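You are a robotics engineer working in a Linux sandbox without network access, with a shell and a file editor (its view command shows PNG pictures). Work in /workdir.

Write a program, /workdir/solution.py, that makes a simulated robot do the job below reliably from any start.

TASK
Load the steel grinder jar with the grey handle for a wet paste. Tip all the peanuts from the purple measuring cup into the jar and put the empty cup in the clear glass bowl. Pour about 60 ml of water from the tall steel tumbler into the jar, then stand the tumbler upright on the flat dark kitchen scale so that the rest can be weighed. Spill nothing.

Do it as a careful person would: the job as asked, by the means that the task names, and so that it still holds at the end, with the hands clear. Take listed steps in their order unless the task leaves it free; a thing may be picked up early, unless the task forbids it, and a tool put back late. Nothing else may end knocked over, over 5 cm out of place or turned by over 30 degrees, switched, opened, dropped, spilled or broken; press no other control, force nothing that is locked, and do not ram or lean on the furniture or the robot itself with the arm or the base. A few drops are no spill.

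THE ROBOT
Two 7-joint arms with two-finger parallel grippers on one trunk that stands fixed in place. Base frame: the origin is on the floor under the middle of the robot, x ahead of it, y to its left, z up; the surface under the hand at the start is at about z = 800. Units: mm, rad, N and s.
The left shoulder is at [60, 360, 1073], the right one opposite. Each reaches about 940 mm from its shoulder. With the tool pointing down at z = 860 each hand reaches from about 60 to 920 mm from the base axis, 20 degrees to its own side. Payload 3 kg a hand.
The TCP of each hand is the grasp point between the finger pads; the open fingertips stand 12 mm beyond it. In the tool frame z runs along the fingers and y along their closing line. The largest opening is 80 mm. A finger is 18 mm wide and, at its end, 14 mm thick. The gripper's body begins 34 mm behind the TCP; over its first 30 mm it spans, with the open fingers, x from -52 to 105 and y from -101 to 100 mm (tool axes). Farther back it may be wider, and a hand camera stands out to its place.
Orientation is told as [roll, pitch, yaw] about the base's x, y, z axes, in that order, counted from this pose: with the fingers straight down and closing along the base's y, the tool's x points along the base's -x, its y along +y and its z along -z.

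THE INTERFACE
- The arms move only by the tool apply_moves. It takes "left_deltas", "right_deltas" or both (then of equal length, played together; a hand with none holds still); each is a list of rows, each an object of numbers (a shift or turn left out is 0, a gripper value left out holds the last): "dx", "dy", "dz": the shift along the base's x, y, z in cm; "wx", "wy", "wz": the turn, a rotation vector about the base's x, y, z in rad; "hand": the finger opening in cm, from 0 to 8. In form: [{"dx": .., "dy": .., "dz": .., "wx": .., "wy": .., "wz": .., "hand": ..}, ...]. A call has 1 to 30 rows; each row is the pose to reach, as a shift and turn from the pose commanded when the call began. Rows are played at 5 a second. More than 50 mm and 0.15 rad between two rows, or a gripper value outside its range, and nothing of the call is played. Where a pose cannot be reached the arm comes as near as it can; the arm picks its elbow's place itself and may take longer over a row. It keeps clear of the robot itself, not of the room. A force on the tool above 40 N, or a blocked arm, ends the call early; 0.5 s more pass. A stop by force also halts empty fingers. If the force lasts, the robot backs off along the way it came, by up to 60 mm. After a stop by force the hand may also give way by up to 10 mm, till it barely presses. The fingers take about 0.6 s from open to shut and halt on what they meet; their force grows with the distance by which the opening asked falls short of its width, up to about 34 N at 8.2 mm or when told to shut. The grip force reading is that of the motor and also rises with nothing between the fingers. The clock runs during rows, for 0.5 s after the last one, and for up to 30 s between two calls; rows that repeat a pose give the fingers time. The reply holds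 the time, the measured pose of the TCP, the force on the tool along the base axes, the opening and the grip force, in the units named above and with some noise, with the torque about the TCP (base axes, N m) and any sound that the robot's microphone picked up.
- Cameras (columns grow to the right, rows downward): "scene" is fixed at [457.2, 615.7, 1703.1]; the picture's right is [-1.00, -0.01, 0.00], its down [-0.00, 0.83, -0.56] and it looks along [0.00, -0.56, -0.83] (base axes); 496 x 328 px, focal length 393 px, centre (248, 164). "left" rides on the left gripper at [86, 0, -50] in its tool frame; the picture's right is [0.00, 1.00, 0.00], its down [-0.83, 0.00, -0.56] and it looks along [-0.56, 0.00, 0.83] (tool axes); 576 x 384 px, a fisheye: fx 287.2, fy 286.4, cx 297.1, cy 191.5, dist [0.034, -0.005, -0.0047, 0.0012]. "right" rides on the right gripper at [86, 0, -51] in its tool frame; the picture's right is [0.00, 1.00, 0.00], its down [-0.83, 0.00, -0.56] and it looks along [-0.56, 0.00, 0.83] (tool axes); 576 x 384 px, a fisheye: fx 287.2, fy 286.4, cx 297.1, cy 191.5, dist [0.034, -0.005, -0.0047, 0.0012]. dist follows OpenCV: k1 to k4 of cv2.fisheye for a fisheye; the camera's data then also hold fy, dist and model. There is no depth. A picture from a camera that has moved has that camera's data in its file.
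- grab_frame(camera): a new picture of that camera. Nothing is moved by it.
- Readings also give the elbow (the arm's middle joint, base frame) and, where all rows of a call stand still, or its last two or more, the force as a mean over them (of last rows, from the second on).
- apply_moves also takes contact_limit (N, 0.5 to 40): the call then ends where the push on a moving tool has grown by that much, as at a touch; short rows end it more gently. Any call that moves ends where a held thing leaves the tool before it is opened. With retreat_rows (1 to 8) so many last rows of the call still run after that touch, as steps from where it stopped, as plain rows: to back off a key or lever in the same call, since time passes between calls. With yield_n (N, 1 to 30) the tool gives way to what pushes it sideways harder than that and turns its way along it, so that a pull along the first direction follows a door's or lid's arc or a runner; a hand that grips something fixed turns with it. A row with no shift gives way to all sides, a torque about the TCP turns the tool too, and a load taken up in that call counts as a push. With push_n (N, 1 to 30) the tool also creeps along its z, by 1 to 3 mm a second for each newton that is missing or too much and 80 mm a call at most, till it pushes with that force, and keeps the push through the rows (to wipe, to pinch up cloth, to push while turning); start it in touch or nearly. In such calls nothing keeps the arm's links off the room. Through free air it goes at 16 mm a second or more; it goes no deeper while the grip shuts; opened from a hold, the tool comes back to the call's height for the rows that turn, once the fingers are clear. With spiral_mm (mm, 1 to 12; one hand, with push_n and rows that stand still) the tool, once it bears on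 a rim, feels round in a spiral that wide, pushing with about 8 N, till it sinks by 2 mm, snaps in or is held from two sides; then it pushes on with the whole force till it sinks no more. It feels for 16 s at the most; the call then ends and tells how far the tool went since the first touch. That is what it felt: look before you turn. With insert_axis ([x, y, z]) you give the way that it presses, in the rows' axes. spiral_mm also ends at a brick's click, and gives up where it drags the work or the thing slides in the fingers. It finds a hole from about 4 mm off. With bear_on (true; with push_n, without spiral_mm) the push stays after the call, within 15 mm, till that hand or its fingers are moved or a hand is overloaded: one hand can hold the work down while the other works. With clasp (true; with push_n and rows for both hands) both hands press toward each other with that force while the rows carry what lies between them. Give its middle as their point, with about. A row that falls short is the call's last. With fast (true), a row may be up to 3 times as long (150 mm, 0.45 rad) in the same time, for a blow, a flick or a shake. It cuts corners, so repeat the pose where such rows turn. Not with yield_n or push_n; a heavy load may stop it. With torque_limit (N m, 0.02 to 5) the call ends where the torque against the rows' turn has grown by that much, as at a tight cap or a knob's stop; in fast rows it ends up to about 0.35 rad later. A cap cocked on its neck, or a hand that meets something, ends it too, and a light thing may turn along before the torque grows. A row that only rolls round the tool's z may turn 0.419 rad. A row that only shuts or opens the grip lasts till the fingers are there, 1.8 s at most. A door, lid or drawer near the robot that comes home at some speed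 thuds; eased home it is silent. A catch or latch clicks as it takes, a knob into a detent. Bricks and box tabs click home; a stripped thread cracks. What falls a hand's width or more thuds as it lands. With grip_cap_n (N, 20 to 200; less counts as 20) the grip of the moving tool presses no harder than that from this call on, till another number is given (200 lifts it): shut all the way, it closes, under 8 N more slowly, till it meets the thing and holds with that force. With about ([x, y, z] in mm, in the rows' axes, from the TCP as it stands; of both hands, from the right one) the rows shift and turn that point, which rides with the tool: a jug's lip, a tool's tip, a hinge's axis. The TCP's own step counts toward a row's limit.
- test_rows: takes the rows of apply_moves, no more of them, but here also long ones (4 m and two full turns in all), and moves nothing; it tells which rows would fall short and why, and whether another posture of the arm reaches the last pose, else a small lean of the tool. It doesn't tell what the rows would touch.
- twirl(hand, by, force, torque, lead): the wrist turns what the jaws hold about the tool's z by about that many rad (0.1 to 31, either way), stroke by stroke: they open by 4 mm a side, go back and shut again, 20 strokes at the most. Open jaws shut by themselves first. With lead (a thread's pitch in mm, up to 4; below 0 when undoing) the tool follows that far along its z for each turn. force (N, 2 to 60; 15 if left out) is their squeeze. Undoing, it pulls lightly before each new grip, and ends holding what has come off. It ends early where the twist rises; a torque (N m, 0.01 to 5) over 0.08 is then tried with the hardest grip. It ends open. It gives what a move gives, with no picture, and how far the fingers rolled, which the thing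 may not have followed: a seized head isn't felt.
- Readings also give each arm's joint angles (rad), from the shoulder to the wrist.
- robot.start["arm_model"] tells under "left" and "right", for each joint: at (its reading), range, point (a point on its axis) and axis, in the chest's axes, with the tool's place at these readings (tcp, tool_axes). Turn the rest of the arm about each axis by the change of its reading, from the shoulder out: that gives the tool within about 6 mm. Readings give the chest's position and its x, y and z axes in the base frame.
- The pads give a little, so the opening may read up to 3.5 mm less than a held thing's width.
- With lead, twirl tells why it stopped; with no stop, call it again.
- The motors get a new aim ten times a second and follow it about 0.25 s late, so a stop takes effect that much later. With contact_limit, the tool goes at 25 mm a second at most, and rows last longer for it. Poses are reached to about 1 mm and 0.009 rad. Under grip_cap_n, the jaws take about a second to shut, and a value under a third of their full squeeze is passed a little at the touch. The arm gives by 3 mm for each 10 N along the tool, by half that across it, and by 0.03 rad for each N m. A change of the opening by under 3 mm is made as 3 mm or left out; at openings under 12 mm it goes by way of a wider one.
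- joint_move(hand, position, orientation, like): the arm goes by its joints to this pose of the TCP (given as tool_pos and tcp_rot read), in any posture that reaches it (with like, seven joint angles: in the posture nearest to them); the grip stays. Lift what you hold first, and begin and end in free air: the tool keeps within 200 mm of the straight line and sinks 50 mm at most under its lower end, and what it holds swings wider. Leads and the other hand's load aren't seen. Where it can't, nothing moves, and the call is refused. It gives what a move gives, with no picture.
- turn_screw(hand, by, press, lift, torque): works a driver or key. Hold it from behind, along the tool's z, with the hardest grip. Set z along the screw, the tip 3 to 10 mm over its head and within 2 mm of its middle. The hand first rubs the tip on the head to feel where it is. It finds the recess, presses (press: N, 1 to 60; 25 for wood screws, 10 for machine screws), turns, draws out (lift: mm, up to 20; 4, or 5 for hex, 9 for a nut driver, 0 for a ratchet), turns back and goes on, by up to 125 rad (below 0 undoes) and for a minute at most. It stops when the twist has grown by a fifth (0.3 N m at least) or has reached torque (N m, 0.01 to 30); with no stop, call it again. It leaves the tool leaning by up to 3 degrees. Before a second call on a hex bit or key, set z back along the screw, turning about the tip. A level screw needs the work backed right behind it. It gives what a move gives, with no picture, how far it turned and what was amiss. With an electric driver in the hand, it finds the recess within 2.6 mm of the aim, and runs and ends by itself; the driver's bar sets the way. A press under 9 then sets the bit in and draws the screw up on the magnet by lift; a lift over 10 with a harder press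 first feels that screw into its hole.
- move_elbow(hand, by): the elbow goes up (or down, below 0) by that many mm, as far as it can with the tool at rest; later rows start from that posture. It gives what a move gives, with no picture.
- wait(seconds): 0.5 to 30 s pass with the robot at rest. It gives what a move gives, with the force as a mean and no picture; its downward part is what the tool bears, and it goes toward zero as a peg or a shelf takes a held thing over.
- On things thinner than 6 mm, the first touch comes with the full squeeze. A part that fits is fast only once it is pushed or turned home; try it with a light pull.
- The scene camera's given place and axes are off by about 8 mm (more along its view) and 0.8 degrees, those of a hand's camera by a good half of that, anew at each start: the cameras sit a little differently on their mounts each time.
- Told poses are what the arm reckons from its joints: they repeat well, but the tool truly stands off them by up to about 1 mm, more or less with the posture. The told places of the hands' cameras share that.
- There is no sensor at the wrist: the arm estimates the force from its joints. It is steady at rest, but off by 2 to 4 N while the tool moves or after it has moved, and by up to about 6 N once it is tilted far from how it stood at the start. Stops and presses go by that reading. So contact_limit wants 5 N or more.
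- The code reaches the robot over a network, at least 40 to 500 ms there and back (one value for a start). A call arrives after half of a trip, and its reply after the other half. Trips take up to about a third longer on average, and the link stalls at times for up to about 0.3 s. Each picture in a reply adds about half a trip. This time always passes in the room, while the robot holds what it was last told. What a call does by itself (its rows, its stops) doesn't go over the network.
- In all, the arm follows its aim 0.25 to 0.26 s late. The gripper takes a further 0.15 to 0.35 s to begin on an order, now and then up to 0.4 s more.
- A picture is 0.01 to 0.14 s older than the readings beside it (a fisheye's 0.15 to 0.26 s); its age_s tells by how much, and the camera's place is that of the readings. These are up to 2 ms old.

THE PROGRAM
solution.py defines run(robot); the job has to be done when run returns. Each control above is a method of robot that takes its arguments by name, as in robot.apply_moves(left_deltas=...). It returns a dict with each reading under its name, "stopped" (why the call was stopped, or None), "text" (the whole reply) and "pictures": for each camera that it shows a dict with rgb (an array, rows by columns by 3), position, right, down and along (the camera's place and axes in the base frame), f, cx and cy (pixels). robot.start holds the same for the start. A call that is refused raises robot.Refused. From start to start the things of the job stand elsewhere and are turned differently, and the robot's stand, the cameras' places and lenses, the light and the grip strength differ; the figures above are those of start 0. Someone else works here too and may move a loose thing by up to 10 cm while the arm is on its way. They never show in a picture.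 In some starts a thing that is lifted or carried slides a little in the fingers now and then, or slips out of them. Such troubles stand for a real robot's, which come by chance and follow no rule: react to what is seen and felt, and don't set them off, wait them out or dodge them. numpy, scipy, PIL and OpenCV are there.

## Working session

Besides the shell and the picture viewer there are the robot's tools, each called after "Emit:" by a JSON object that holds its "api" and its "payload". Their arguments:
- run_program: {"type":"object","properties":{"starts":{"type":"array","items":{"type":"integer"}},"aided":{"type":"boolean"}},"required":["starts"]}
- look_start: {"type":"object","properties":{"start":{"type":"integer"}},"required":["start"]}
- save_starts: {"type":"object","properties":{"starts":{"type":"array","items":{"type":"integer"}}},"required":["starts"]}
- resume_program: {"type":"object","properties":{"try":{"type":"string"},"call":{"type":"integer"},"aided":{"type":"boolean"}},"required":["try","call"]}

Start 0 reads:
time_s: 0.0
left_tool_pos: [565.6, 252.0, 1230.6]
left_tcp_rot: [0.0, 0.0, 0.002]
left_contact_force: [0.0, 0.0, 0.0]
left_moment: [0.0, 0.0, 0.0]
left_width: 79.9
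left_gripper_force: 0.0
left_joint angles: [0.103, -0.138, 0.099, 1.817, 0.014, 1.463, 0.201]
left_elbow: [97.0, 347.9, 1397.0]
right_tool_pos: [632.9, -155.8, 1188.8]
right_tcp_rot: [0.0, -0.001, 0.0]
right_contact_force: [0.0, 0.0, 0.0]
right_moment: [0.0, 0.0, 0.0]
right_width: 79.9
right_gripper_force: 0.1
right_joint angles: [0.257, 0.148, 0.094, 1.578, -0.014, 1.415, 0.353]
right_elbow: [182.1, -319.9, 1373.0]
chest position: [-0.1, -0.1, 1073.0]
chest axes: [[1.0, 0.0, 0.0], [0.0, 1.0, 0.0], [0.0, 0.0, 1.0]]
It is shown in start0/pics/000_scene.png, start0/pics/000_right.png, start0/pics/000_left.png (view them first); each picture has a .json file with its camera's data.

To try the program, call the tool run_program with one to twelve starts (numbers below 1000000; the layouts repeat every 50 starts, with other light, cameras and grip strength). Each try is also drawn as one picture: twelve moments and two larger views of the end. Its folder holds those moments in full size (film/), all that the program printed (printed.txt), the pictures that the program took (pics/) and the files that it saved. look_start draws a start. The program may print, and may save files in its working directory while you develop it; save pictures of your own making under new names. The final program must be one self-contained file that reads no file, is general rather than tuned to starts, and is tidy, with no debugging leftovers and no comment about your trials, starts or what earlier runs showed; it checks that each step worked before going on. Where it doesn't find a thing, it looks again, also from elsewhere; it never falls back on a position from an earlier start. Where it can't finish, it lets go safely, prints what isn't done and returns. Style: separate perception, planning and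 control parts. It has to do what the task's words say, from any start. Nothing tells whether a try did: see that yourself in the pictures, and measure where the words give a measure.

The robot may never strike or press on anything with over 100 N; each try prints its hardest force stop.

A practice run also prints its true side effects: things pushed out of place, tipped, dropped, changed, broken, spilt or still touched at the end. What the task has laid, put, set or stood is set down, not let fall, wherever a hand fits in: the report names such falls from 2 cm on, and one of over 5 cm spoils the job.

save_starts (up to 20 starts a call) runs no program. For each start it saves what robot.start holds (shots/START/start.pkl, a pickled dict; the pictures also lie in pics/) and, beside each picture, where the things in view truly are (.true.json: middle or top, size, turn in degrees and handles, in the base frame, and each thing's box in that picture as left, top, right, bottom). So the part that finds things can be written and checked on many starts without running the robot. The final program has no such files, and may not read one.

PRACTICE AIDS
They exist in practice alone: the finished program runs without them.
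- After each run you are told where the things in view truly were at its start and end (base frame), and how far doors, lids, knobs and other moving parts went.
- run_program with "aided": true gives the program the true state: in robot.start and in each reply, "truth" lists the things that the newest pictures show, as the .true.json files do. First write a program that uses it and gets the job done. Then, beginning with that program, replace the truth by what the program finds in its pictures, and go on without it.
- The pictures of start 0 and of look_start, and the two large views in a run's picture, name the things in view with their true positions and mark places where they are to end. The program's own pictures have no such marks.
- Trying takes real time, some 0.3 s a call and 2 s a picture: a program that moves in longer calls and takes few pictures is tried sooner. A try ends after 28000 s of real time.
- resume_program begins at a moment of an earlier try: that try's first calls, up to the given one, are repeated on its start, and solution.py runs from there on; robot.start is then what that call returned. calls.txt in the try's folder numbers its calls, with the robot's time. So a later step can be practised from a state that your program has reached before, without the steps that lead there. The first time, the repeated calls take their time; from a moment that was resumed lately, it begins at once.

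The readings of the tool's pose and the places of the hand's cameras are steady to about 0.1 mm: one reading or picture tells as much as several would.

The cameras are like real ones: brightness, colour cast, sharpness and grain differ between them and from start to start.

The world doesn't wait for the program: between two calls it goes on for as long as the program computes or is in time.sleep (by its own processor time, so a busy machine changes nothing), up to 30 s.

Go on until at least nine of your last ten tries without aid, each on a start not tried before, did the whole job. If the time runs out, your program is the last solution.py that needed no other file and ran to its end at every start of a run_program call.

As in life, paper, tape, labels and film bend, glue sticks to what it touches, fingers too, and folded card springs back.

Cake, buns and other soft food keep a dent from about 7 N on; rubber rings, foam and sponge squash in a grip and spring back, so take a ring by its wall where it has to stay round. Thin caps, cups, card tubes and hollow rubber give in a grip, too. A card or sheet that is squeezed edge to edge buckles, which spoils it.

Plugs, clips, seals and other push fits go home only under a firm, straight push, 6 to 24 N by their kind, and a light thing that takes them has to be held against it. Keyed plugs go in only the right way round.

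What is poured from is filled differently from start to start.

```bash
cd /workdir; ls -laR . | head -50; cat start0/pics/*.json; nproc; free -g; python3 -V
```

```text
.:
total 16
drwxr-xr-x  4 agent agent 4096 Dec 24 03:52 .
drwxr-xr-x 22 root  root  4096 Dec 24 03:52 ..
drwxr-xr-x  2 agent agent 4096 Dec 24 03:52 pics
drwxr-xr-x  3 agent agent 4096 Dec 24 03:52 start0

./pics:
total 8
drwxr-xr-x 2 agent agent 4096 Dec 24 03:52 .
drwxr-xr-x 4 agent agent 4096 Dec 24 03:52 ..

./start0:
total 12
drwxr-xr-x 3 agent agent 4096 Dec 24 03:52 .
drwxr-xr-x 4 agent agent 4096 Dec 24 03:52 ..
drwxr-xr-x 2 agent agent 4096 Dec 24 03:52 pics

./start0/pics:
total 1020
drwxr-xr-x 2 agent agent   4096 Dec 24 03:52 .
drwxr-xr-x 3 agent agent   4096 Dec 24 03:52 ..
-rw-r--r-- 1 agent agent    267 Jan  1  1970 000_left.json
-rw-r--r-- 1 agent agent 370787 Jan  1  1970 000_left.png
-rw-r--r-- 1 agent agent    269 Jan  1  1970 000_right.json
-rw-r--r-- 1 agent agent 358035 Jan  1  1970 000_right.png
-rw-r--r-- 1 agent agent    194 Jan  1  1970 000_scene.json
-rw-r--r-- 1 agent agent 289527 Jan  1  1970 000_scene.png
{"position": [478.7, 251.7, 1280.5], "right": [-0.0002, 1.0, 0.0007], "down": [0.827, -0.0002, 0.5622], "along": [0.5622, 0.0007, -0.827], "f": 287.2, "cx": 297.1, "cy": 191.5, "fy": 286.4, "dist": [0.034, -0.005, -0.0047, 0.0012], "model": "fisheye", "age_s": 0.202}{"position": [546.9, -155.4, 1239.6], "right": [0.0011, 1.0, 0.0013], "down": [0.8264, -0.0016, 0.5631], "along": [0.5631, 0.0005, -0.8264], "f": 287.2, "cx": 297.1, "cy": 191.5, "fy": 286.4, "dist": [0.034, -0.005, -0.0047, 0.0012], "model": "fisheye", "age_s": 0.199}{"position": [457.2, 615.7, 1703.1], "right": [-1.0, -0.0057, 0.0], "down": [-0.0048, 0.8302, -0.5574], "along": [0.0032, -0.5574, -0.8302], "f":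 392.8, "cx": 248.0, "cy": 164.0, "age_s": 0.095}2
               total        used        free      shared  buff/cache   available
Mem:               3           0           3           0           0           3
Swap:              0           0           0
Python 3.13.15
```

View /workdir/start0/pics/000_scene.png

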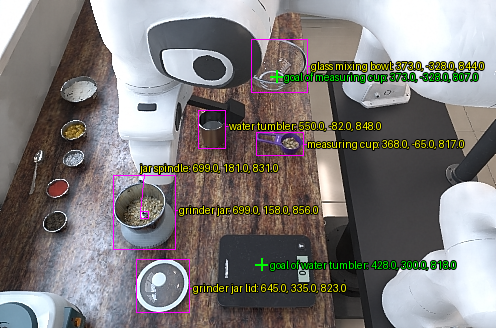

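View /workdir/start0/pics/000_right.png

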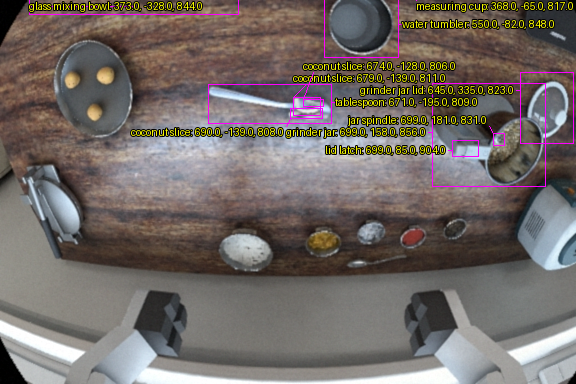

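View /workdir/start0/pics/000_left.png

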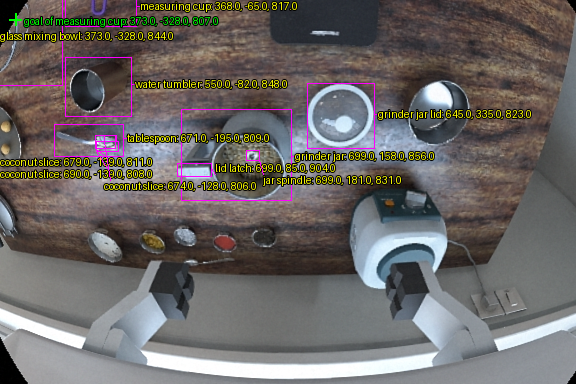

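Emit:
{"api": "save_starts", "payload": {"starts": [0,1,2,3,4,5,6,7,8,9,10,11,12,13,14,15,16,17,18,19]}}

```text
shots/0: start.pkl, pics/000_scene.true.json, pics/000_right.true.json, pics/000_left.true.json
shots/1: start.pkl, pics/000_scene.true.json, pics/000_right.true.json, pics/000_left.true.json
shots/2: start.pkl, pics/000_scene.true.json, pics/000_right.true.json, pics/000_left.true.json
shots/3: start.pkl, pics/000_scene.true.json, pics/000_right.true.json, pics/000_left.true.json
shots/4: start.pkl, pics/000_scene.true.json, pics/000_right.true.json, pics/000_left.true.json
shots/5: start.pkl, pics/000_scene.true.json, pics/000_right.true.json, pics/000_left.true.json
shots/6: start.pkl, pics/000_scene.true.json, pics/000_right.true.json, pics/000_left.true.json
shots/7: start.pkl, pics/000_scene.true.json, pics/000_right.true.json, pics/000_left.true.json
shots/8: start.pkl, pics/000_scene.true.json, pics/000_right.true.json, pics/000_left.true.json
shots/9: start.pkl, pics/000_scene.true.json, pics/000_right.true.json, pics/000_left.true.json
shots/10: start.pkl, pics/000_scene.true.json, pics/000_right.true.json, pics/000_left.true.json
shots/11: start.pkl, pics/000_scene.true.json, pics/000_right.true.json, pics/000_left.true.json
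shots/12: start.pkl, pics/000_scene.true.json, pics/000_right.true.json, pics/000_left.true.json
shots/13: start.pkl, pics/000_scene.true.json, pics/000_right.true.json, pics/000_left.true.json
shots/14: start.pkl, pics/000_scene.true.json, pics/000_right.true.json, pics/000_left.true.json
shots/15: start.pkl, pics/000_scene.true.json, pics/000_right.true.json, pics/000_left.true.json
shots/16: start.pkl, pics/000_scene.true.json, pics/000_right.true.json, pics/000_left.true.json
shots/17: start.pkl, pics/000_scene.true.json, pics/000_right.true.json, pics/000_left.true.json
shots/18: start.pkl, pics/000_scene.true.json, pics/000_right.true.json, pics/000_left.true.json
shots/19: start.pkl, pics/000_scene.true.json, pics/000_right.true.json, pics/000_left.true.json
```

```bash
cd /workdir; ls -R shots/0; cat shots/0/pics/*.true.json; python3 -c "
import pickle
s=pickle.load(open('shots/0/start.pkl','rb'))
for k,v in s.items():
    if k=='pictures':
        for c,p in v.items(): print(c,{a:(b if a!='rgb' else b.shape) for a,b in p.items()})
    else: print(k,v)
"; pip list 2>/dev/null; which gcc g++ cc
```

```text
shots/0:
pics
start.pkl

shots/0/pics:
000_left.json
000_left.png
000_left.true.json
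000_right.json
000_right.png
000_right.true.json
000_scene.json
000_scene.png
000_scene.true.json
{"time_s": 0.0, "things": [{"name": "measuring cup", "centre": [368.0, -65.0, 817.0], "size": [129.0, 58.0, 35.0], "yaw": -12.0, "tilt": 0, "foot_top_z": [800.0, 835.0], "box": [65, -70, 136, 26]}, {"name": "grinder jar", "centre": [699.0, 158.0, 856.0], "size": [177.0, 131.0, 112.0], "yaw": 90.0, "tilt": 0, "foot_top_z": [800.0, 912.0], "handles": [[700.0, 78.0, 855.0]], "box": [181, 109, 291, 200]}, {"name": "glass mixing bowl", "centre": [373.0, -328.0, 844.0], "size": [193.0, 193.0, 89.0], "yaw": 163.0, "tilt": 0, "foot_top_z": [800.0, 889.0], "box": [-27, -49, 62, 85]}, {"name": "water tumbler", "centre": [550.0, -82.0, 848.0], "size": [72.0, 72.0, 95.0], "yaw": 16.0, "tilt": 0, "foot_top_z": [800.0, 895.0], "box": [65, 57, 131, 116]}, {"name": "kitchen scale pan", "top": [428.0, 300.0, 818.0], "size": [146.0, 140.0], "yaw": -90.0}, {"name": "lid latch", "centre": [699.0, 85.0, 904.0], "handles": [[699.0, 69.0, 903.0]], "moves": "slides", "axis": [-0.01, 1.0, 0.0], "now": 0.0, "shut_open": [0.0, 9.0], "box": [177, 163, 211, 176]}, {"name": "coconut slice", "centre": [679.0, -139.0, 811.0], "size": [43.0, 24.0, 5.0], "yaw": -102.0, "tilt": 6, "foot_top_z": [805.0, 816.0], "box": [95, 135, 115, 148]}, {"name": "tablespoon", "centre": [671.0, -195.0, 809.0], "size": [190.0, 40.0, 18.0], "yaw": -101.0, "tilt": 0, "foot_top_z": [800.0, 818.0], "box": [54, 124, 123, 156]}, {"name": "coconut slice", "centre": [690.0, -139.0, 808.0], "size": [52.0, 18.0, 10.0], "yaw": -101.0, "tilt": 3, "foot_top_z": [801.0, 815.0], "box": [96, 141, 118, 151]}, {"name": "coconut slice", "centre": [674.0, -128.0, 806.0], "size": [31.0, 10.0, 9.0], "yaw": -101.0, "tilt": 0, "foot_top_z": [802.0,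 811.0], "box": [104, 135, 116, 141]}, {"name": "jar spindle", "centre": [699.0, 181.0, 831.0], "moves": "turns", "axis": [0.0, 0.0, 1.0], "pivot": [699.0, 181.0, 800.0], "now": -0.0, "shut_open": [0.0, 360.0], "box": [246, 150, 259, 160]}, {"name": "grinder jar lid", "centre": [645.0, 335.0, 823.0], "size": [119.0, 119.0, 47.0], "yaw": -90.0, "tilt": 0, "foot_top_z": [800.0, 847.0], "handles": [[645.0, 335.0, 838.0]], "box": [307, 83, 374, 148]}]}{"time_s": 0.0, "things": [{"name": "measuring cup", "centre": [368.0, -65.0, 817.0], "size": [129.0, 58.0, 35.0], "yaw": -12.0, "tilt": 0, "foot_top_z": [800.0, 835.0], "box": [335, -141, 420, -55]}, {"name": "grinder jar", "centre": [699.0, 158.0, 856.0], "size": [177.0, 131.0, 112.0], "yaw": 90.0, "tilt": 0, "foot_top_z": [800.0, 912.0], "handles": [[700.0, 78.0, 855.0]], "box": [432, 83, 545, 186]}, {"name": "glass mixing bowl", "centre": [373.0, -328.0, 844.0], "size": [193.0, 193.0, 89.0], "yaw": 163.0, "tilt": 0, "foot_top_z": [800.0, 889.0], "box": [29, -139, 238, 14]}, {"name": "water tumbler", "centre": [550.0, -82.0, 848.0], "size": [72.0, 72.0, 95.0], "yaw": 16.0, "tilt": 0, "foot_top_z": [800.0, 895.0], "box": [324, -12, 398, 57]}, {"name": "kitchen scale pan", "top": [428.0, 300.0, 818.0], "size": [146.0, 140.0], "yaw": -90.0}, {"name": "lid latch", "centre": [699.0, 85.0, 904.0], "handles": [[699.0, 69.0, 903.0]], "moves": "slides", "axis": [-0.01, 1.0, 0.0], "now": 0.0, "shut_open": [0.0, 9.0], "box": [452, 140, 478, 156]}, {"name": "coconut slice", "centre": [679.0, -139.0, 811.0], "size": [43.0, 24.0, 5.0], "yaw": -102.0, "tilt": 6, "foot_top_z": [805.0, 816.0], "box": [293, 97, 320, 115]}, {"name": "tablespoon", "centre": [671.0, -195.0, 809.0], "size": [190.0, 40.0, 18.0], "yaw": -101.0, "tilt": 0, "foot_top_z":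 [800.0, 818.0], "box": [208, 84, 331, 123]}, {"name": "coconut slice", "centre": [690.0, -139.0, 808.0], "size": [52.0, 18.0, 10.0], "yaw": -101.0, "tilt": 3, "foot_top_z": [801.0, 815.0], "box": [290, 108, 322, 118]}, {"name": "coconut slice", "centre": [674.0, -128.0, 806.0], "size": [31.0, 10.0, 9.0], "yaw": -101.0, "tilt": 0, "foot_top_z": [802.0, 811.0], "box": [303, 99, 323, 106]}, {"name": "jar spindle", "centre": [699.0, 181.0, 831.0], "moves": "turns", "axis": [0.0, 0.0, 1.0], "pivot": [699.0, 181.0, 800.0], "now": -0.0, "shut_open": [0.0, 360.0], "box": [493, 133, 504, 145]}, {"name": "grinder jar lid", "centre": [645.0, 335.0, 823.0], "size": [119.0, 119.0, 47.0], "yaw": -90.0, "tilt": 0, "foot_top_z": [800.0, 847.0], "handles": [[645.0, 335.0, 838.0]], "box": [520, 72, 573, 143]}]}{"time_s": 0.0, "things": [{"name": "measuring cup", "centre": [368.0, -65.0, 817.0], "size": [129.0, 58.0, 35.0], "yaw": -12.0, "tilt": 0, "foot_top_z": [800.0, 835.0], "box": [256, 132, 303, 155]}, {"name": "grinder jar", "centre": [699.0, 158.0, 856.0], "size": [177.0, 131.0, 112.0], "yaw": 90.0, "tilt": 0, "foot_top_z": [800.0, 912.0], "handles": [[700.0, 78.0, 855.0]], "box": [113, 175, 175, 249]}, {"name": "glass mixing bowl", "centre": [373.0, -328.0, 844.0], "size": [193.0, 193.0, 89.0], "yaw": 163.0, "tilt": 0, "foot_top_z": [800.0, 889.0], "box": [251, 39, 307, 92]}, {"name": "water tumbler", "centre": [550.0, -82.0, 848.0], "size": [72.0, 72.0, 95.0], "yaw": 16.0, "tilt": 0, "foot_top_z": [800.0, 895.0], "box": [198, 110, 225, 148]}, {"name": "kitchen scale pan", "top": [428.0, 300.0, 818.0], "size": [146.0, 140.0], "yaw": -90.0}, {"name": "lid latch", "centre": [699.0, 85.0, 904.0], "handles": [[699.0, 69.0, 903.0]], "moves": "slides", "axis": [-0.01, 1.0, 0.0], "now":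 0.0, "shut_open": [0.0, 9.0]}, {"name": "coconut slice", "centre": [679.0, -139.0, 811.0], "size": [43.0, 24.0, 5.0], "yaw": -102.0, "tilt": 6, "foot_top_z": [805.0, 816.0]}, {"name": "tablespoon", "centre": [671.0, -195.0, 809.0], "size": [190.0, 40.0, 18.0], "yaw": -101.0, "tilt": 0, "foot_top_z": [800.0, 818.0]}, {"name": "coconut slice", "centre": [690.0, -139.0, 808.0], "size": [52.0, 18.0, 10.0], "yaw": -101.0, "tilt": 3, "foot_top_z": [801.0, 815.0]}, {"name": "coconut slice", "centre": [674.0, -128.0, 806.0], "size": [31.0, 10.0, 9.0], "yaw": -101.0, "tilt": 0, "foot_top_z": [802.0, 811.0]}, {"name": "jar spindle", "centre": [699.0, 181.0, 831.0], "moves": "turns", "axis": [0.0, 0.0, 1.0], "pivot": [699.0, 181.0, 800.0], "now": -0.0, "shut_open": [0.0, 360.0], "box": [140, 211, 148, 218]}, {"name": "grinder jar lid", "centre": [645.0, 335.0, 823.0], "size": [119.0, 119.0, 47.0], "yaw": -90.0, "tilt": 0, "foot_top_z": [800.0, 847.0], "handles": [[645.0, 335.0, 838.0]], "box": [136, 259, 189, 312]}]}stopped None
text time_s: 0.0
left_tool_pos: [565.6, 252.0, 1230.6]
left_tcp_rot: [0.0, 0.0, 0.002]
left_contact_force: [0.0, 0.0, 0.0]
left_moment: [0.0, 0.0, 0.0]
left_width: 79.9
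left_gripper_force: 0.0
left_joint angles: [0.103, -0.138, 0.099, 1.817, 0.014, 1.463, 0.201]
left_elbow: [97.0, 347.9, 1397.0]
right_tool_pos: [632.9, -155.8, 1188.8]
right_tcp_rot: [0.0, -0.001, 0.0]
right_contact_force: [0.0, 0.0, 0.0]
right_moment: [0.0, 0.0, 0.0]
right_width: 79.9
right_gripper_force: 0.1
right_joint angles: [0.257, 0.148, 0.094, 1.578, -0.014, 1.415, 0.353]
right_elbow: [182.1, -319.9, 1373.0]
chest position: [-0.1, -0.1, 1073.0]
chest axes: [[1.0, 0.0, 0.0], [0.0, 1.0, 0.0], [0.0, 0.0, 1.0]]
time_s 0.0
left_tool_pos [565.6, 252.0, 1230.6]
left_tcp_rot [0.0, 0.0, 0.002]
left_contact_force [0.0, 0.0, 0.0]
left_moment [0.0, 0.0, 0.0]
left_width 79.9
left_gripper_force 0.0
left_joint angles [0.103, -0.138, 0.099, 1.817, 0.014, 1.463, 0.201]
left_elbow [97.0, 347.9, 1397.0]
right_tool_pos [632.9, -155.8, 1188.8]
right_tcp_rot [0.0, -0.001, 0.0]
right_contact_force [0.0, 0.0, 0.0]
right_moment [0.0, 0.0, 0.0]
right_width 79.9
right_gripper_force 0.1
right_joint angles [0.257, 0.148, 0.094, 1.578, -0.014, 1.415, 0.353]
right_elbow [182.1, -319.9, 1373.0]
chest position [-0.1, -0.1, 1073.0]
chest axes [[1.0, 0.0, 0.0], [0.0, 1.0, 0.0], [0.0, 0.0, 1.0]]
scene {'position': array([ 457.2,  615.7, 1703.1]), 'right': array([-1.    , -0.0057,  0.    ]), 'down': array([-0.0048,  0.8302, -0.5574]), 'along': array([ 0.0032, -0.5574, -0.8302]), 'f': 392.8, 'cx': 248.0, 'cy': 164.0, 'age_s': 0.095, 'rgb': (328, 496, 3)}
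right {'position': array([ 546.9, -155.4, 1239.6]), 'right': array([0.0011, 1.    , 0.0013]), 'down': array([ 0.8264, -0.0016,  0.5631]), 'along': array([ 5.631e-01,  5.000e-04, -8.264e-01]), 'f': 287.2, 'cx': 297.1, 'cy': 191.5, 'fy': 286.4, 'dist': array([ 0.034 , -0.005 , -0.0047,  0.0012]), 'model': 'fisheye', 'age_s': 0.199, 'rgb': (384, 576, 3)}
left {'position': array([ 478.7,  251.7, 1280.5]), 'right': array([-2.e-04,  1.e+00,  7.e-04]), 'down': array([ 8.270e-01, -2.000e-04,  5.622e-01]), 'along': array([ 5.622e-01,  7.000e-04, -8.270e-01]), 'f': 287.2, 'cx': 297.1, 'cy': 191.5, 'fy': 286.4, 'dist': array([ 0.034 , -0.005 , -0.0047,  0.0012]), 'model': 'fisheye', 'age_s': 0.202, 'rgb': (384, 576, 3)}
arm_model {'left': {'at': [0.10245, -0.13788, 0.09966, 1.81619, 0.01379, 1.46293, 0.20106], 'range': [[-2.86234, 2.86234], [-1.72788, 1.72788], [-2.86234, 2.86234], [0.10472, 3.03687], [-2.86234, 2.86234], [-0.57596, 3.12414], [-3.64774, 2.07694]], 'point': [[60.0, 360.0, 0.0], [60.0, 360.0, 0.0], [16.8, 364.4, 313.0], [96.9, 348.0, 324.3], [479.5, 269.3, 364.8], [479.5, 269.3, 364.8], [565.7, 251.9, 257.8]], 'axis': [[0.0, 0.0, -1.0], [0.1022, 0.9948, 0.0], [0.1367, -0.014, -0.9905], [0.1998, 0.9797, 0.0137], [-0.9744, 0.1972, 0.108], [0.1984, 0.9801, -0.0001], [0.0005, 0.0, 1.0]], 'slides': [False, False, False, False, False, False, False], 'tcp': [565.7, 251.9, 157.8], 'tool_axes': [[-1.0, -0.0014, 0.0005], [-0.0014, 1.0, 0.0], [-0.0005, 0.0, -1.0]]}, 'right': {'at': [0.25569, 0.14783, 0.09495, 1.57795, -0.01414, 1.41564, 0.35203], 'range': [[-2.86234, 2.86234], [-1.72788, 1.72788], [-2.86234, 2.86234], [0.10472, 3.03687], [-2.86234, 2.86234], [-0.57596, 3.12414], [-3.64774, 2.07694]], 'point': [[60.0, -360.0, 0.0], [60.0, -360.0, 0.0], [105.0, -348.2, 312.6], [181.7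, -320.1, 300.5], [550.2, -186.1, 323.0], [550.2, -186.1, 323.0], [632.9, -155.7, 216.0]], 'axis': [[0.0, 0.0, 1.0], [-0.253, 0.9675, 0.0], [0.1425, 0.0373, 0.9891], [-0.3425, 0.9394, 0.014], [0.9276, 0.3405, -0.1537], [-0.3446, 0.9388, -0.0001], [0.0009, 0.0003, -1.0]], 'slides': [False, False, False, False, False, False, False], 'tcp': [633.0, -155.7, 116.0], 'tool_axes': [[-1.0, 0.0003, -0.0009], [0.0003, 1.0, 0.0003], [0.0009, 0.0003, -1.0]]}}which: no gcc in (/usr/local/sbin:/usr/local/bin:/usr/sbin:/usr/bin:/sbin:/bin)
which: no g++ in (/usr/local/sbin:/usr/local/bin:/usr/sbin:/usr/bin:/sbin:/bin)
which: no cc in (/usr/local/sbin:/usr/local/bin:/usr/sbin:/usr/bin:/sbin:/bin)
```

```bash
cd /workdir; mkdir -p dev; cat > dev/summ.py <<'E'
import json,glob,sys,pickle,os
import numpy as np
def things(s):
    d={}
    for f in glob.glob(f'/workdir/shots/{s}/pics/*.true.json'):
        for t in json.load(open(f))['things']:
            d[t['name']]=t
    return d
if __name__=='__main__':
  for s in sorted(int(x) for x in os.listdir('shots')):
    d=things(s)
    st=pickle.load(open(f'shots/{s}/start.pkl','rb'))
    print('---',s,st['left_tool_pos'],st['right_tool_pos'],st['chest position'],st['pictures']['scene']['position'],st['pictures']['scene']['f'], [n for n in d if n not in ('measuring cup','grinder jar','glass mixing bowl','water tumbler','kitchen scale pan','jar spindle','lid latch','coconut slice','tablespoon','grinder jar lid')])
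    for n in ['measuring cup','grinder jar','glass mixing bowl','water tumbler','kitchen scale pan','grinder jar lid','tablespoon']:
        t=d.get(n)
        if t: print('   ',n,t.get('centre',t.get('top')),t['size'],t['yaw'],t.get('foot_top_z'))
E
python3 dev/summ.py; python3 -c "
import cv2,numpy,scipy;print(cv2.__version__,numpy.__version__,scipy.__version__)
import pkgutil;print([m.name for m in pkgutil.iter_modules() if 'site-packages' in str(m.module_finder)])"
```

```text
--- 0 [565.6, 252.0, 1230.6] [632.9, -155.8, 1188.8] [-0.1, -0.1, 1073.0] [ 457.2  615.7 1703.1] 392.8 []
    measuring cup [368.0, -65.0, 817.0] [129.0, 58.0, 35.0] -12.0 [800.0, 835.0]
    grinder jar [699.0, 158.0, 856.0] [177.0, 131.0, 112.0] 90.0 [800.0, 912.0]
    glass mixing bowl [373.0, -328.0, 844.0] [193.0, 193.0, 89.0] 163.0 [800.0, 889.0]
    water tumbler [550.0, -82.0, 848.0] [72.0, 72.0, 95.0] 16.0 [800.0, 895.0]
    kitchen scale pan [428.0, 300.0, 818.0] [146.0, 140.0] -90.0 None
    grinder jar lid [645.0, 335.0, 823.0] [119.0, 119.0, 47.0] -90.0 [800.0, 847.0]
    tablespoon [671.0, -195.0, 809.0] [190.0, 40.0, 18.0] -101.0 [800.0, 818.0]
--- 1 [543.7, 340.7, 1266.4] [590.9, -124.5, 1268.9] [-0.2, -0.2, 1072.9] [1026.4 -539.9 1494.2] 423.9 []
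    measuring cup [384.0, 9.0, 817.0] [129.0, 58.0, 35.0] -100.0 [800.0, 835.0]
    grinder jar [716.0, 128.0, 856.0] [177.0, 131.0, 112.0] -48.0 [800.0, 912.0]
    glass mixing bowl [378.0, -222.0, 844.0] [193.0, 193.0, 89.0] 4.0 [800.0, 889.0]
    water tumbler [545.0, 99.0, 848.0] [72.0, 72.0, 95.0] 101.0 [800.0, 895.0]
    kitchen scale pan [428.0, 350.0, 818.0] [146.0, 140.0] -90.0 None
--- 2 [528.2, 218.0, 1238.0] [449.6, -251.7, 1275.7] [-0.1, 0.1, 1073.1] [ 964.4 -523.8 1693.9] 431.2 ['kitchen scale']
    measuring cup [453.0, -201.0, 817.0] [129.0, 58.0, 35.0] -1.0 [800.0, 835.0]
    grinder jar [701.0, 63.0, 856.0] [177.0, 131.0, 112.0] -138.0 [800.0, 912.0]
    glass mixing bowl [341.0, -430.0, 844.0] [193.0, 193.0, 89.0] 87.0 [800.0, 889.0]
    water tumbler [293.0, 85.0, 848.0] [72.0, 72.0, 95.0] -82.0 [800.0, 895.0]
    kitchen scale pan [428.0, 250.0, 818.0] [146.0, 140.0] -90.0 None
    grinder jar lid [645.0, 285.0, 823.0] [119.0, 119.0, 47.0] -90.0 [800.0, 847.0]
--- 3 [518.5, 280.2, 1218.2] [530.0, -227.5, 1186.0] [-0.2, -0.3, 1073.0] [1037.3 -448.7 1817.1] 407.5 ['kitchen scale', 'kitchen scale tare button']
    measuring cup [576.0, -60.0, 817.0] [129.0, 58.0, 35.0] -22.0 [800.0, 835.0]
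    grinder jar [789.0, 153.0, 856.0] [177.0, 131.0, 112.0] -143.0 [800.0, 912.0]
    glass mixing bowl [430.0, -423.0, 844.0] [193.0, 193.0, 89.0] 57.0 [800.0, 889.0]
    water tumbler [427.0, 92.0, 848.0] [72.0, 72.0, 95.0] -24.0 [800.0, 895.0]
    kitchen scale pan [478.0, 300.0, 818.0] [146.0, 140.0] -90.0 None
    grinder jar lid [695.0, 335.0, 823.0] [119.0, 119.0, 47.0] -90.0 [800.0, 847.0]
    tablespoon [721.0, -195.0, 809.0] [190.0, 40.0, 18.0] -101.0 [800.0, 818.0]
--- 4 [480.9, 220.7, 1213.6] [579.7, -206.1, 1210.0] [-0.1, -0.1, 1073.0] [1007.7 -604.9 1729.7] 383.9 ['kitchen scale', 'kitchen scale tare button']
    measuring cup [408.0, -16.0, 817.0] [129.0, 58.0, 35.0] -59.0 [800.0, 835.0]
    grinder jar [710.0, 126.0, 856.0] [177.0, 131.0, 112.0] 137.0 [800.0, 912.0]
    glass mixing bowl [399.0, -455.0, 844.0] [193.0, 193.0, 89.0] 118.0 [800.0, 889.0]
    water tumbler [580.0, -97.0, 848.0] [72.0, 72.0, 95.0] -95.0 [800.0, 895.0]
    kitchen scale pan [428.0, 300.0, 818.0] [146.0, 140.0] -90.0 None
    grinder jar lid [645.0, 335.0, 823.0] [119.0, 119.0, 47.0] -90.0 [800.0, 847.0]
    tablespoon [671.0, -195.0, 809.0] [190.0, 40.0, 18.0] -101.0 [800.0, 818.0]
--- 5 [556.7, 249.2, 1278.2] [605.6, -195.9, 1212.9] [-0.1, -0.2, 1073.0] [1003.3  498.7 1741.9] 327.4 []
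    measuring cup [513.0, -121.0, 817.0] [129.0, 58.0, 35.0] -93.0 [800.0, 835.0]
    grinder jar [819.0, 192.0, 856.0] [177.0, 131.0, 112.0] 22.0 [800.0, 912.0]
    glass mixing bowl [406.0, -327.0, 844.0] [193.0, 193.0, 89.0] -97.0 [800.0, 889.0]
    water tumbler [438.0, 93.0, 848.0] [72.0, 72.0, 95.0] -125.0 [800.0, 895.0]
    kitchen scale pan [478.0, 350.0, 818.0] [146.0, 140.0] -90.0 None
    tablespoon [721.0, -145.0, 809.0] [190.0, 40.0, 18.0] -101.0 [800.0, 818.0]
--- 6 [516.7, 170.1, 1195.5] [559.5, -232.9, 1205.3] [0.1, -0.1, 1073.0] [1020.5 -929.3 1791.2] 450.6 ['kitchen scale', 'kitchen scale tare button']
    measuring cup [367.0, -79.0, 817.0] [129.0, 58.0, 35.0] 110.0 [800.0, 835.0]
    grinder jar [781.0, 13.0, 856.0] [177.0, 131.0, 112.0] -24.0 [800.0, 912.0]
    glass mixing bowl [425.0, -305.0, 844.0] [193.0, 193.0, 89.0] -151.0 [800.0, 889.0]
    water tumbler [597.0, 43.0, 848.0] [72.0, 72.0, 95.0] 111.0 [800.0, 895.0]
    kitchen scale pan [478.0, 300.0, 818.0] [146.0, 140.0] -90.0 None
    tablespoon [721.0, -195.0, 809.0] [190.0, 40.0, 18.0] -101.0 [800.0, 818.0]
--- 7 [552.3, 214.2, 1275.4] [465.7, -243.5, 1254.2] [0.1, -0.2, 1072.9] [ 243.5 -680.6 1568.6] 366.4 []
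    measuring cup [394.0, -13.0, 817.0] [129.0, 58.0, 35.0] 114.0 [800.0, 835.0]
    grinder jar [671.0, -26.0, 856.0] [177.0, 131.0, 112.0] -70.0 [800.0, 912.0]
    glass mixing bowl [340.0, -234.0, 844.0] [193.0, 193.0, 89.0] 175.0 [800.0, 889.0]
    water tumbler [597.0, 164.0, 848.0] [72.0, 72.0, 95.0] -166.0 [800.0, 895.0]
    kitchen scale pan [428.0, 250.0, 818.0] [146.0, 140.0] -90.0 None
--- 8 [546.8, 195.4, 1192.2] [638.0, -278.0, 1201.9] [-0.0, 0.2, 1072.8] [ 915.8  265.2 1799.8] 369.4 ['kitchen scale', 'kitchen scale tare button']
    measuring cup [457.0, -187.0, 817.0] [129.0, 58.0, 35.0] 45.0 [800.0, 835.0]
    grinder jar [703.0, 32.0, 856.0] [177.0, 131.0, 112.0] 102.0 [800.0, 912.0]
    glass mixing bowl [418.0, -422.0, 844.0] [193.0, 193.0, 89.0] 148.0 [800.0, 889.0]
    water tumbler [464.0, -34.0, 848.0] [72.0, 72.0, 95.0] -69.0 [800.0, 895.0]
    kitchen scale pan [478.0, 250.0, 818.0] [146.0, 140.0] -90.0 None
    grinder jar lid [695.0, 285.0, 823.0] [119.0, 119.0, 47.0] -90.0 [800.0, 847.0]
    tablespoon [721.0, -245.0, 809.0] [190.0, 40.0, 18.0] -101.0 [800.0, 818.0]
--- 9 [505.7, 259.8, 1226.1] [485.6, -251.3, 1182.4] [0.0, 0.1, 1073.0] [ 666.3 -859.3 1576.5] 331.3 ['kitchen scale', 'kitchen scale tare button']
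    measuring cup [470.0, -84.0, 817.0] [129.0, 58.0, 35.0] -139.0 [800.0, 835.0]
    grinder jar [832.0, 102.0, 856.0] [177.0, 131.0, 112.0] 179.0 [800.0, 912.0]
    glass mixing bowl [414.0, -380.0, 844.0] [193.0, 193.0, 89.0] 159.0 [800.0, 889.0]
    water tumbler [611.0, -35.0, 848.0] [72.0, 72.0, 95.0] -38.0 [800.0, 895.0]
    kitchen scale pan [478.0, 300.0, 818.0] [146.0, 140.0] -90.0 None
    tablespoon [721.0, -195.0, 809.0] [190.0, 40.0, 18.0] -101.0 [800.0, 818.0]
--- 10 [515.8, 371.9, 1239.2] [466.0, -134.6, 1267.1] [-0.3, -0.1, 1073.0] [ 359.8 -963.7 1804.4] 450.6 ['pulse button', 'steel bowl', 'drive coupler', 'speed dial']
    measuring cup [368.0, 62.0, 817.0] [129.0, 58.0, 35.0] 73.0 [800.0, 835.0]
    grinder jar [627.0, 135.0, 856.0] [177.0, 131.0, 112.0] 92.0 [800.0, 912.0]
    glass mixing bowl [391.0, -226.0, 844.0] [193.0, 193.0, 89.0] 73.0 [800.0, 889.0]
    water tumbler [480.0, 40.0, 848.0] [72.0, 72.0, 95.0] -136.0 [800.0, 895.0]
    kitchen scale pan [378.0, 300.0, 818.0] [146.0, 140.0] -90.0 None
    grinder jar lid [595.0, 335.0, 823.0] [119.0, 119.0, 47.0] -90.0 [800.0, 847.0]
--- 11 [505.3, 249.0, 1283.1] [523.7, -265.8, 1183.9] [0.0, -0.0, 1072.9] [ 964.   621.5 1519.7] 419.7 ['dough ball', 'small steel plate']
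    measuring cup [410.0, -85.0, 817.0] [129.0, 58.0, 35.0] -32.0 [800.0, 835.0]
    grinder jar [761.0, -58.0, 856.0] [177.0, 131.0, 112.0] 93.0 [800.0, 912.0]
    glass mixing bowl [354.0, -434.0, 844.0] [193.0, 193.0, 89.0] -101.0 [800.0, 889.0]
    water tumbler [638.0, 173.0, 848.0] [72.0, 72.0, 95.0] -128.0 [800.0, 895.0]
    kitchen scale pan [378.0, 300.0, 818.0] [146.0, 140.0] -90.0 None
    tablespoon [621.0, -195.0, 809.0] [190.0, 40.0, 18.0] -101.0 [800.0, 818.0]
--- 12 [495.7, 191.8, 1213.7] [629.6, -299.4, 1245.8] [-0.1, -0.0, 1073.0] [ 987.  -491.7 1807.8] 372.8 ['kitchen scale tare button', 'kitchen scale']
    measuring cup [627.0, -83.0, 817.0] [129.0, 58.0, 35.0] 73.0 [800.0, 835.0]
    grinder jar [820.0, 155.0, 856.0] [177.0, 131.0, 112.0] 15.0 [800.0, 912.0]
    glass mixing bowl [491.0, -401.0, 844.0] [193.0, 193.0, 89.0] 95.0 [800.0, 889.0]
    water tumbler [525.0, 56.0, 848.0] [72.0, 72.0, 95.0] 119.0 [800.0, 895.0]
    kitchen scale pan [528.0, 300.0, 818.0] [146.0, 140.0] -90.0 None
--- 13 [635.8, 288.8, 1261.8] [467.0, -130.8, 1274.1] [0.1, -0.1, 1072.8] [ 909.1 -327.8 1686.2] 397.7 ['drive coupler', 'pulse button']
    measuring cup [492.0, -90.0, 817.0] [129.0, 58.0, 35.0] -96.0 [800.0, 835.0]
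    grinder jar [698.0, 102.0, 856.0] [177.0, 131.0, 112.0] -96.0 [800.0, 912.0]
    glass mixing bowl [320.0, -170.0, 844.0] [193.0, 193.0, 89.0] -84.0 [800.0, 889.0]
    water tumbler [390.0, 79.0, 848.0] [72.0, 72.0, 95.0] -165.0 [800.0, 895.0]
    kitchen scale pan [378.0, 300.0, 818.0] [146.0, 140.0] -90.0 None
--- 14 [600.0, 241.0, 1241.3] [549.1, -243.2, 1276.2] [0.0, 0.1, 1072.9] [ 880.5 -448.8 1723. ] 417.9 []
    measuring cup [364.0, -33.0, 817.0] [129.0, 58.0, 35.0] 109.0 [800.0, 835.0]
    grinder jar [684.0, 62.0, 856.0] [177.0, 131.0, 112.0] -9.0 [800.0, 912.0]
    glass mixing bowl [349.0, -300.0, 844.0] [193.0, 193.0, 89.0] 10.0 [800.0, 889.0]
    water tumbler [368.0, 137.0, 848.0] [72.0, 72.0, 95.0] 145.0 [800.0, 895.0]
    kitchen scale pan [428.0, 300.0, 818.0] [146.0, 140.0] -90.0 None
    grinder jar lid [645.0, 335.0, 823.0] [119.0, 119.0, 47.0] -90.0 [800.0, 847.0]
--- 15 [466.7, 135.0, 1266.3] [539.5, -238.1, 1181.7] [-0.1, 0.0, 1073.0] [ 999.2 -555.9 1778.1] 402.8 ['dough ball']
    measuring cup [418.0, -28.0, 817.0] [129.0, 58.0, 35.0] -174.0 [800.0, 835.0]
    grinder jar [708.0, 110.0, 856.0] [177.0, 131.0, 112.0] -40.0 [800.0, 912.0]
    glass mixing bowl [383.0, -494.0, 844.0] [193.0, 193.0, 89.0] 8.0 [800.0, 889.0]
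    water tumbler [661.0, -47.0, 848.0] [72.0, 72.0, 95.0] 2.0 [800.0, 895.0]
    kitchen scale pan [428.0, 300.0, 818.0] [146.0, 140.0] -90.0 None
    tablespoon [671.0, -195.0, 809.0] [190.0, 40.0, 18.0] -101.0 [800.0, 818.0]
--- 16 [501.0, 276.1, 1239.0] [490.9, -183.9, 1230.6] [-0.1, 0.1, 1073.1] [1022.7  -84.9 1820.5] 354.2 ['kitchen scale']
    measuring cup [524.0, -84.0, 817.0] [129.0, 58.0, 35.0] 167.0 [800.0, 835.0]
    grinder jar [730.0, 92.0, 856.0] [177.0, 131.0, 112.0] -176.0 [800.0, 912.0]
    glass mixing bowl [359.0, -389.0, 844.0] [193.0, 193.0, 89.0] -6.0 [800.0, 889.0]
    water tumbler [466.0, 128.0, 848.0] [72.0, 72.0, 95.0] -176.0 [800.0, 895.0]
    kitchen scale pan [428.0, 300.0, 818.0] [146.0, 140.0] -90.0 None
--- 17 [476.5, 232.0, 1233.0] [648.9, -203.9, 1219.2] [-0.0, 0.1, 1073.0] [ 291.7  745.9 1533.2] 303.0 ['kitchen scale']
    measuring cup [447.0, 2.0, 817.0] [129.0, 58.0, 35.0] -131.0 [800.0, 835.0]
    grinder jar [633.0, 11.0, 856.0] [177.0, 131.0, 112.0] 177.0 [800.0, 912.0]
    glass mixing bowl [341.0, -402.0, 844.0] [193.0, 193.0, 89.0] -32.0 [800.0, 889.0]
    water tumbler [430.0, 136.0, 848.0] [72.0, 72.0, 95.0] 49.0 [800.0, 895.0]
    kitchen scale pan [378.0, 300.0, 818.0] [146.0, 140.0] -90.0 None
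    grinder jar lid [595.0, 335.0, 823.0] [119.0, 119.0, 47.0] -90.0 [800.0, 847.0]
    tablespoon [621.0, -195.0, 809.0] [190.0, 40.0, 18.0] -101.0 [800.0, 818.0]
--- 18 [601.0, 325.6, 1189.4] [457.2, -162.4, 1271.2] [-0.1, 0.0, 1073.1] [1070.5 -480.5 1609.9] 420.8 ['pulse button', 'drive coupler', 'speed dial', 'steel bowl', 'kitchen scale', 'mixer grinder']
    measuring cup [465.0, -22.0, 817.0] [129.0, 58.0, 35.0] -55.0 [800.0, 835.0]
    grinder jar [735.0, 134.0, 856.0] [177.0, 131.0, 112.0] 6.0 [800.0, 912.0]
    glass mixing bowl [352.0, -335.0, 844.0] [193.0, 193.0, 89.0] -91.0 [800.0, 889.0]
    water tumbler [599.0, -17.0, 848.0] [72.0, 72.0, 95.0] -86.0 [800.0, 895.0]
    kitchen scale pan [428.0, 300.0, 818.0] [146.0, 140.0] -90.0 None
    grinder jar lid [645.0, 335.0, 823.0] [119.0, 119.0, 47.0] -90.0 [800.0, 847.0]
--- 19 [433.1, 298.8, 1217.4] [507.7, -129.3, 1185.5] [-0.0, 0.1, 1073.2] [ 678.3  637.  1729.6] 326.1 ['kitchen scale', 'kitchen scale tare button']
    measuring cup [495.0, 31.0, 817.0] [129.0, 58.0, 35.0] -50.0 [800.0, 835.0]
    grinder jar [733.0, 219.0, 856.0] [177.0, 131.0, 112.0] -21.0 [800.0, 912.0]
    glass mixing bowl [369.0, -297.0, 844.0] [193.0, 193.0, 89.0] -117.0 [800.0, 889.0]
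    water tumbler [546.0, 184.0, 848.0] [72.0, 72.0, 95.0] -142.0 [800.0, 895.0]
    kitchen scale pan [428.0, 350.0, 818.0] [146.0, 140.0] -90.0 None
    tablespoon [671.0, -145.0, 809.0] [190.0, 40.0, 18.0] -101.0 [800.0, 818.0]
4.12.0 2.3.5 1.16.1
['OpenGL', 'PIL', 'absl', 'etils', 'fsspec', 'glfw', 'importlib_resources', 'mujoco', 'numpy', 'scipy', 'typing_extensions', 'zipp']
```

```bash
cd /workdir; cat > dev/mont.py <<'E'
import sys,cv2,numpy as np
def mont(files,cols,out,scale=1.0):
    ims=[cv2.imread(f) if isinstance(f,str) else f for f in files]
    ims=[cv2.resize(i,None,fx=scale,fy=scale,interpolation=cv2.INTER_CUBIC) for i in ims]
    h=max(i.shape[0] for i in ims);w=max(i.shape[1] for i in ims)
    rows=(len(ims)+cols-1)//cols
    M=np.zeros((rows*h,cols*w,3),np.uint8)
    for k,i in enumerate(ims):
        if isinstance(files[k],str): cv2.putText(i,files[k][-28:],(2,12),0,0.4,(0,255,255),1)
        M[k//cols*h:k//cols*h+i.shape[0],k%cols*w:k%cols*w+i.shape[1]]=i
    cv2.imwrite(out,M)
if __name__=='__main__':
    mont(sys.argv[4:],int(sys.argv[2]),sys.argv[1],float(sys.argv[3]))
E
python3 dev/mont.py /tmp/m1.png 3 1.2 shots/{0,1,2,3,4,5,6,7,8}/pics/000_scene.png;python3 dev/mont.py /tmp/m2.png 3 1.2 shots/{9,10,11,12,13,14,15,16,17}/pics/000_scene.png
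```

```text
(no output)
```

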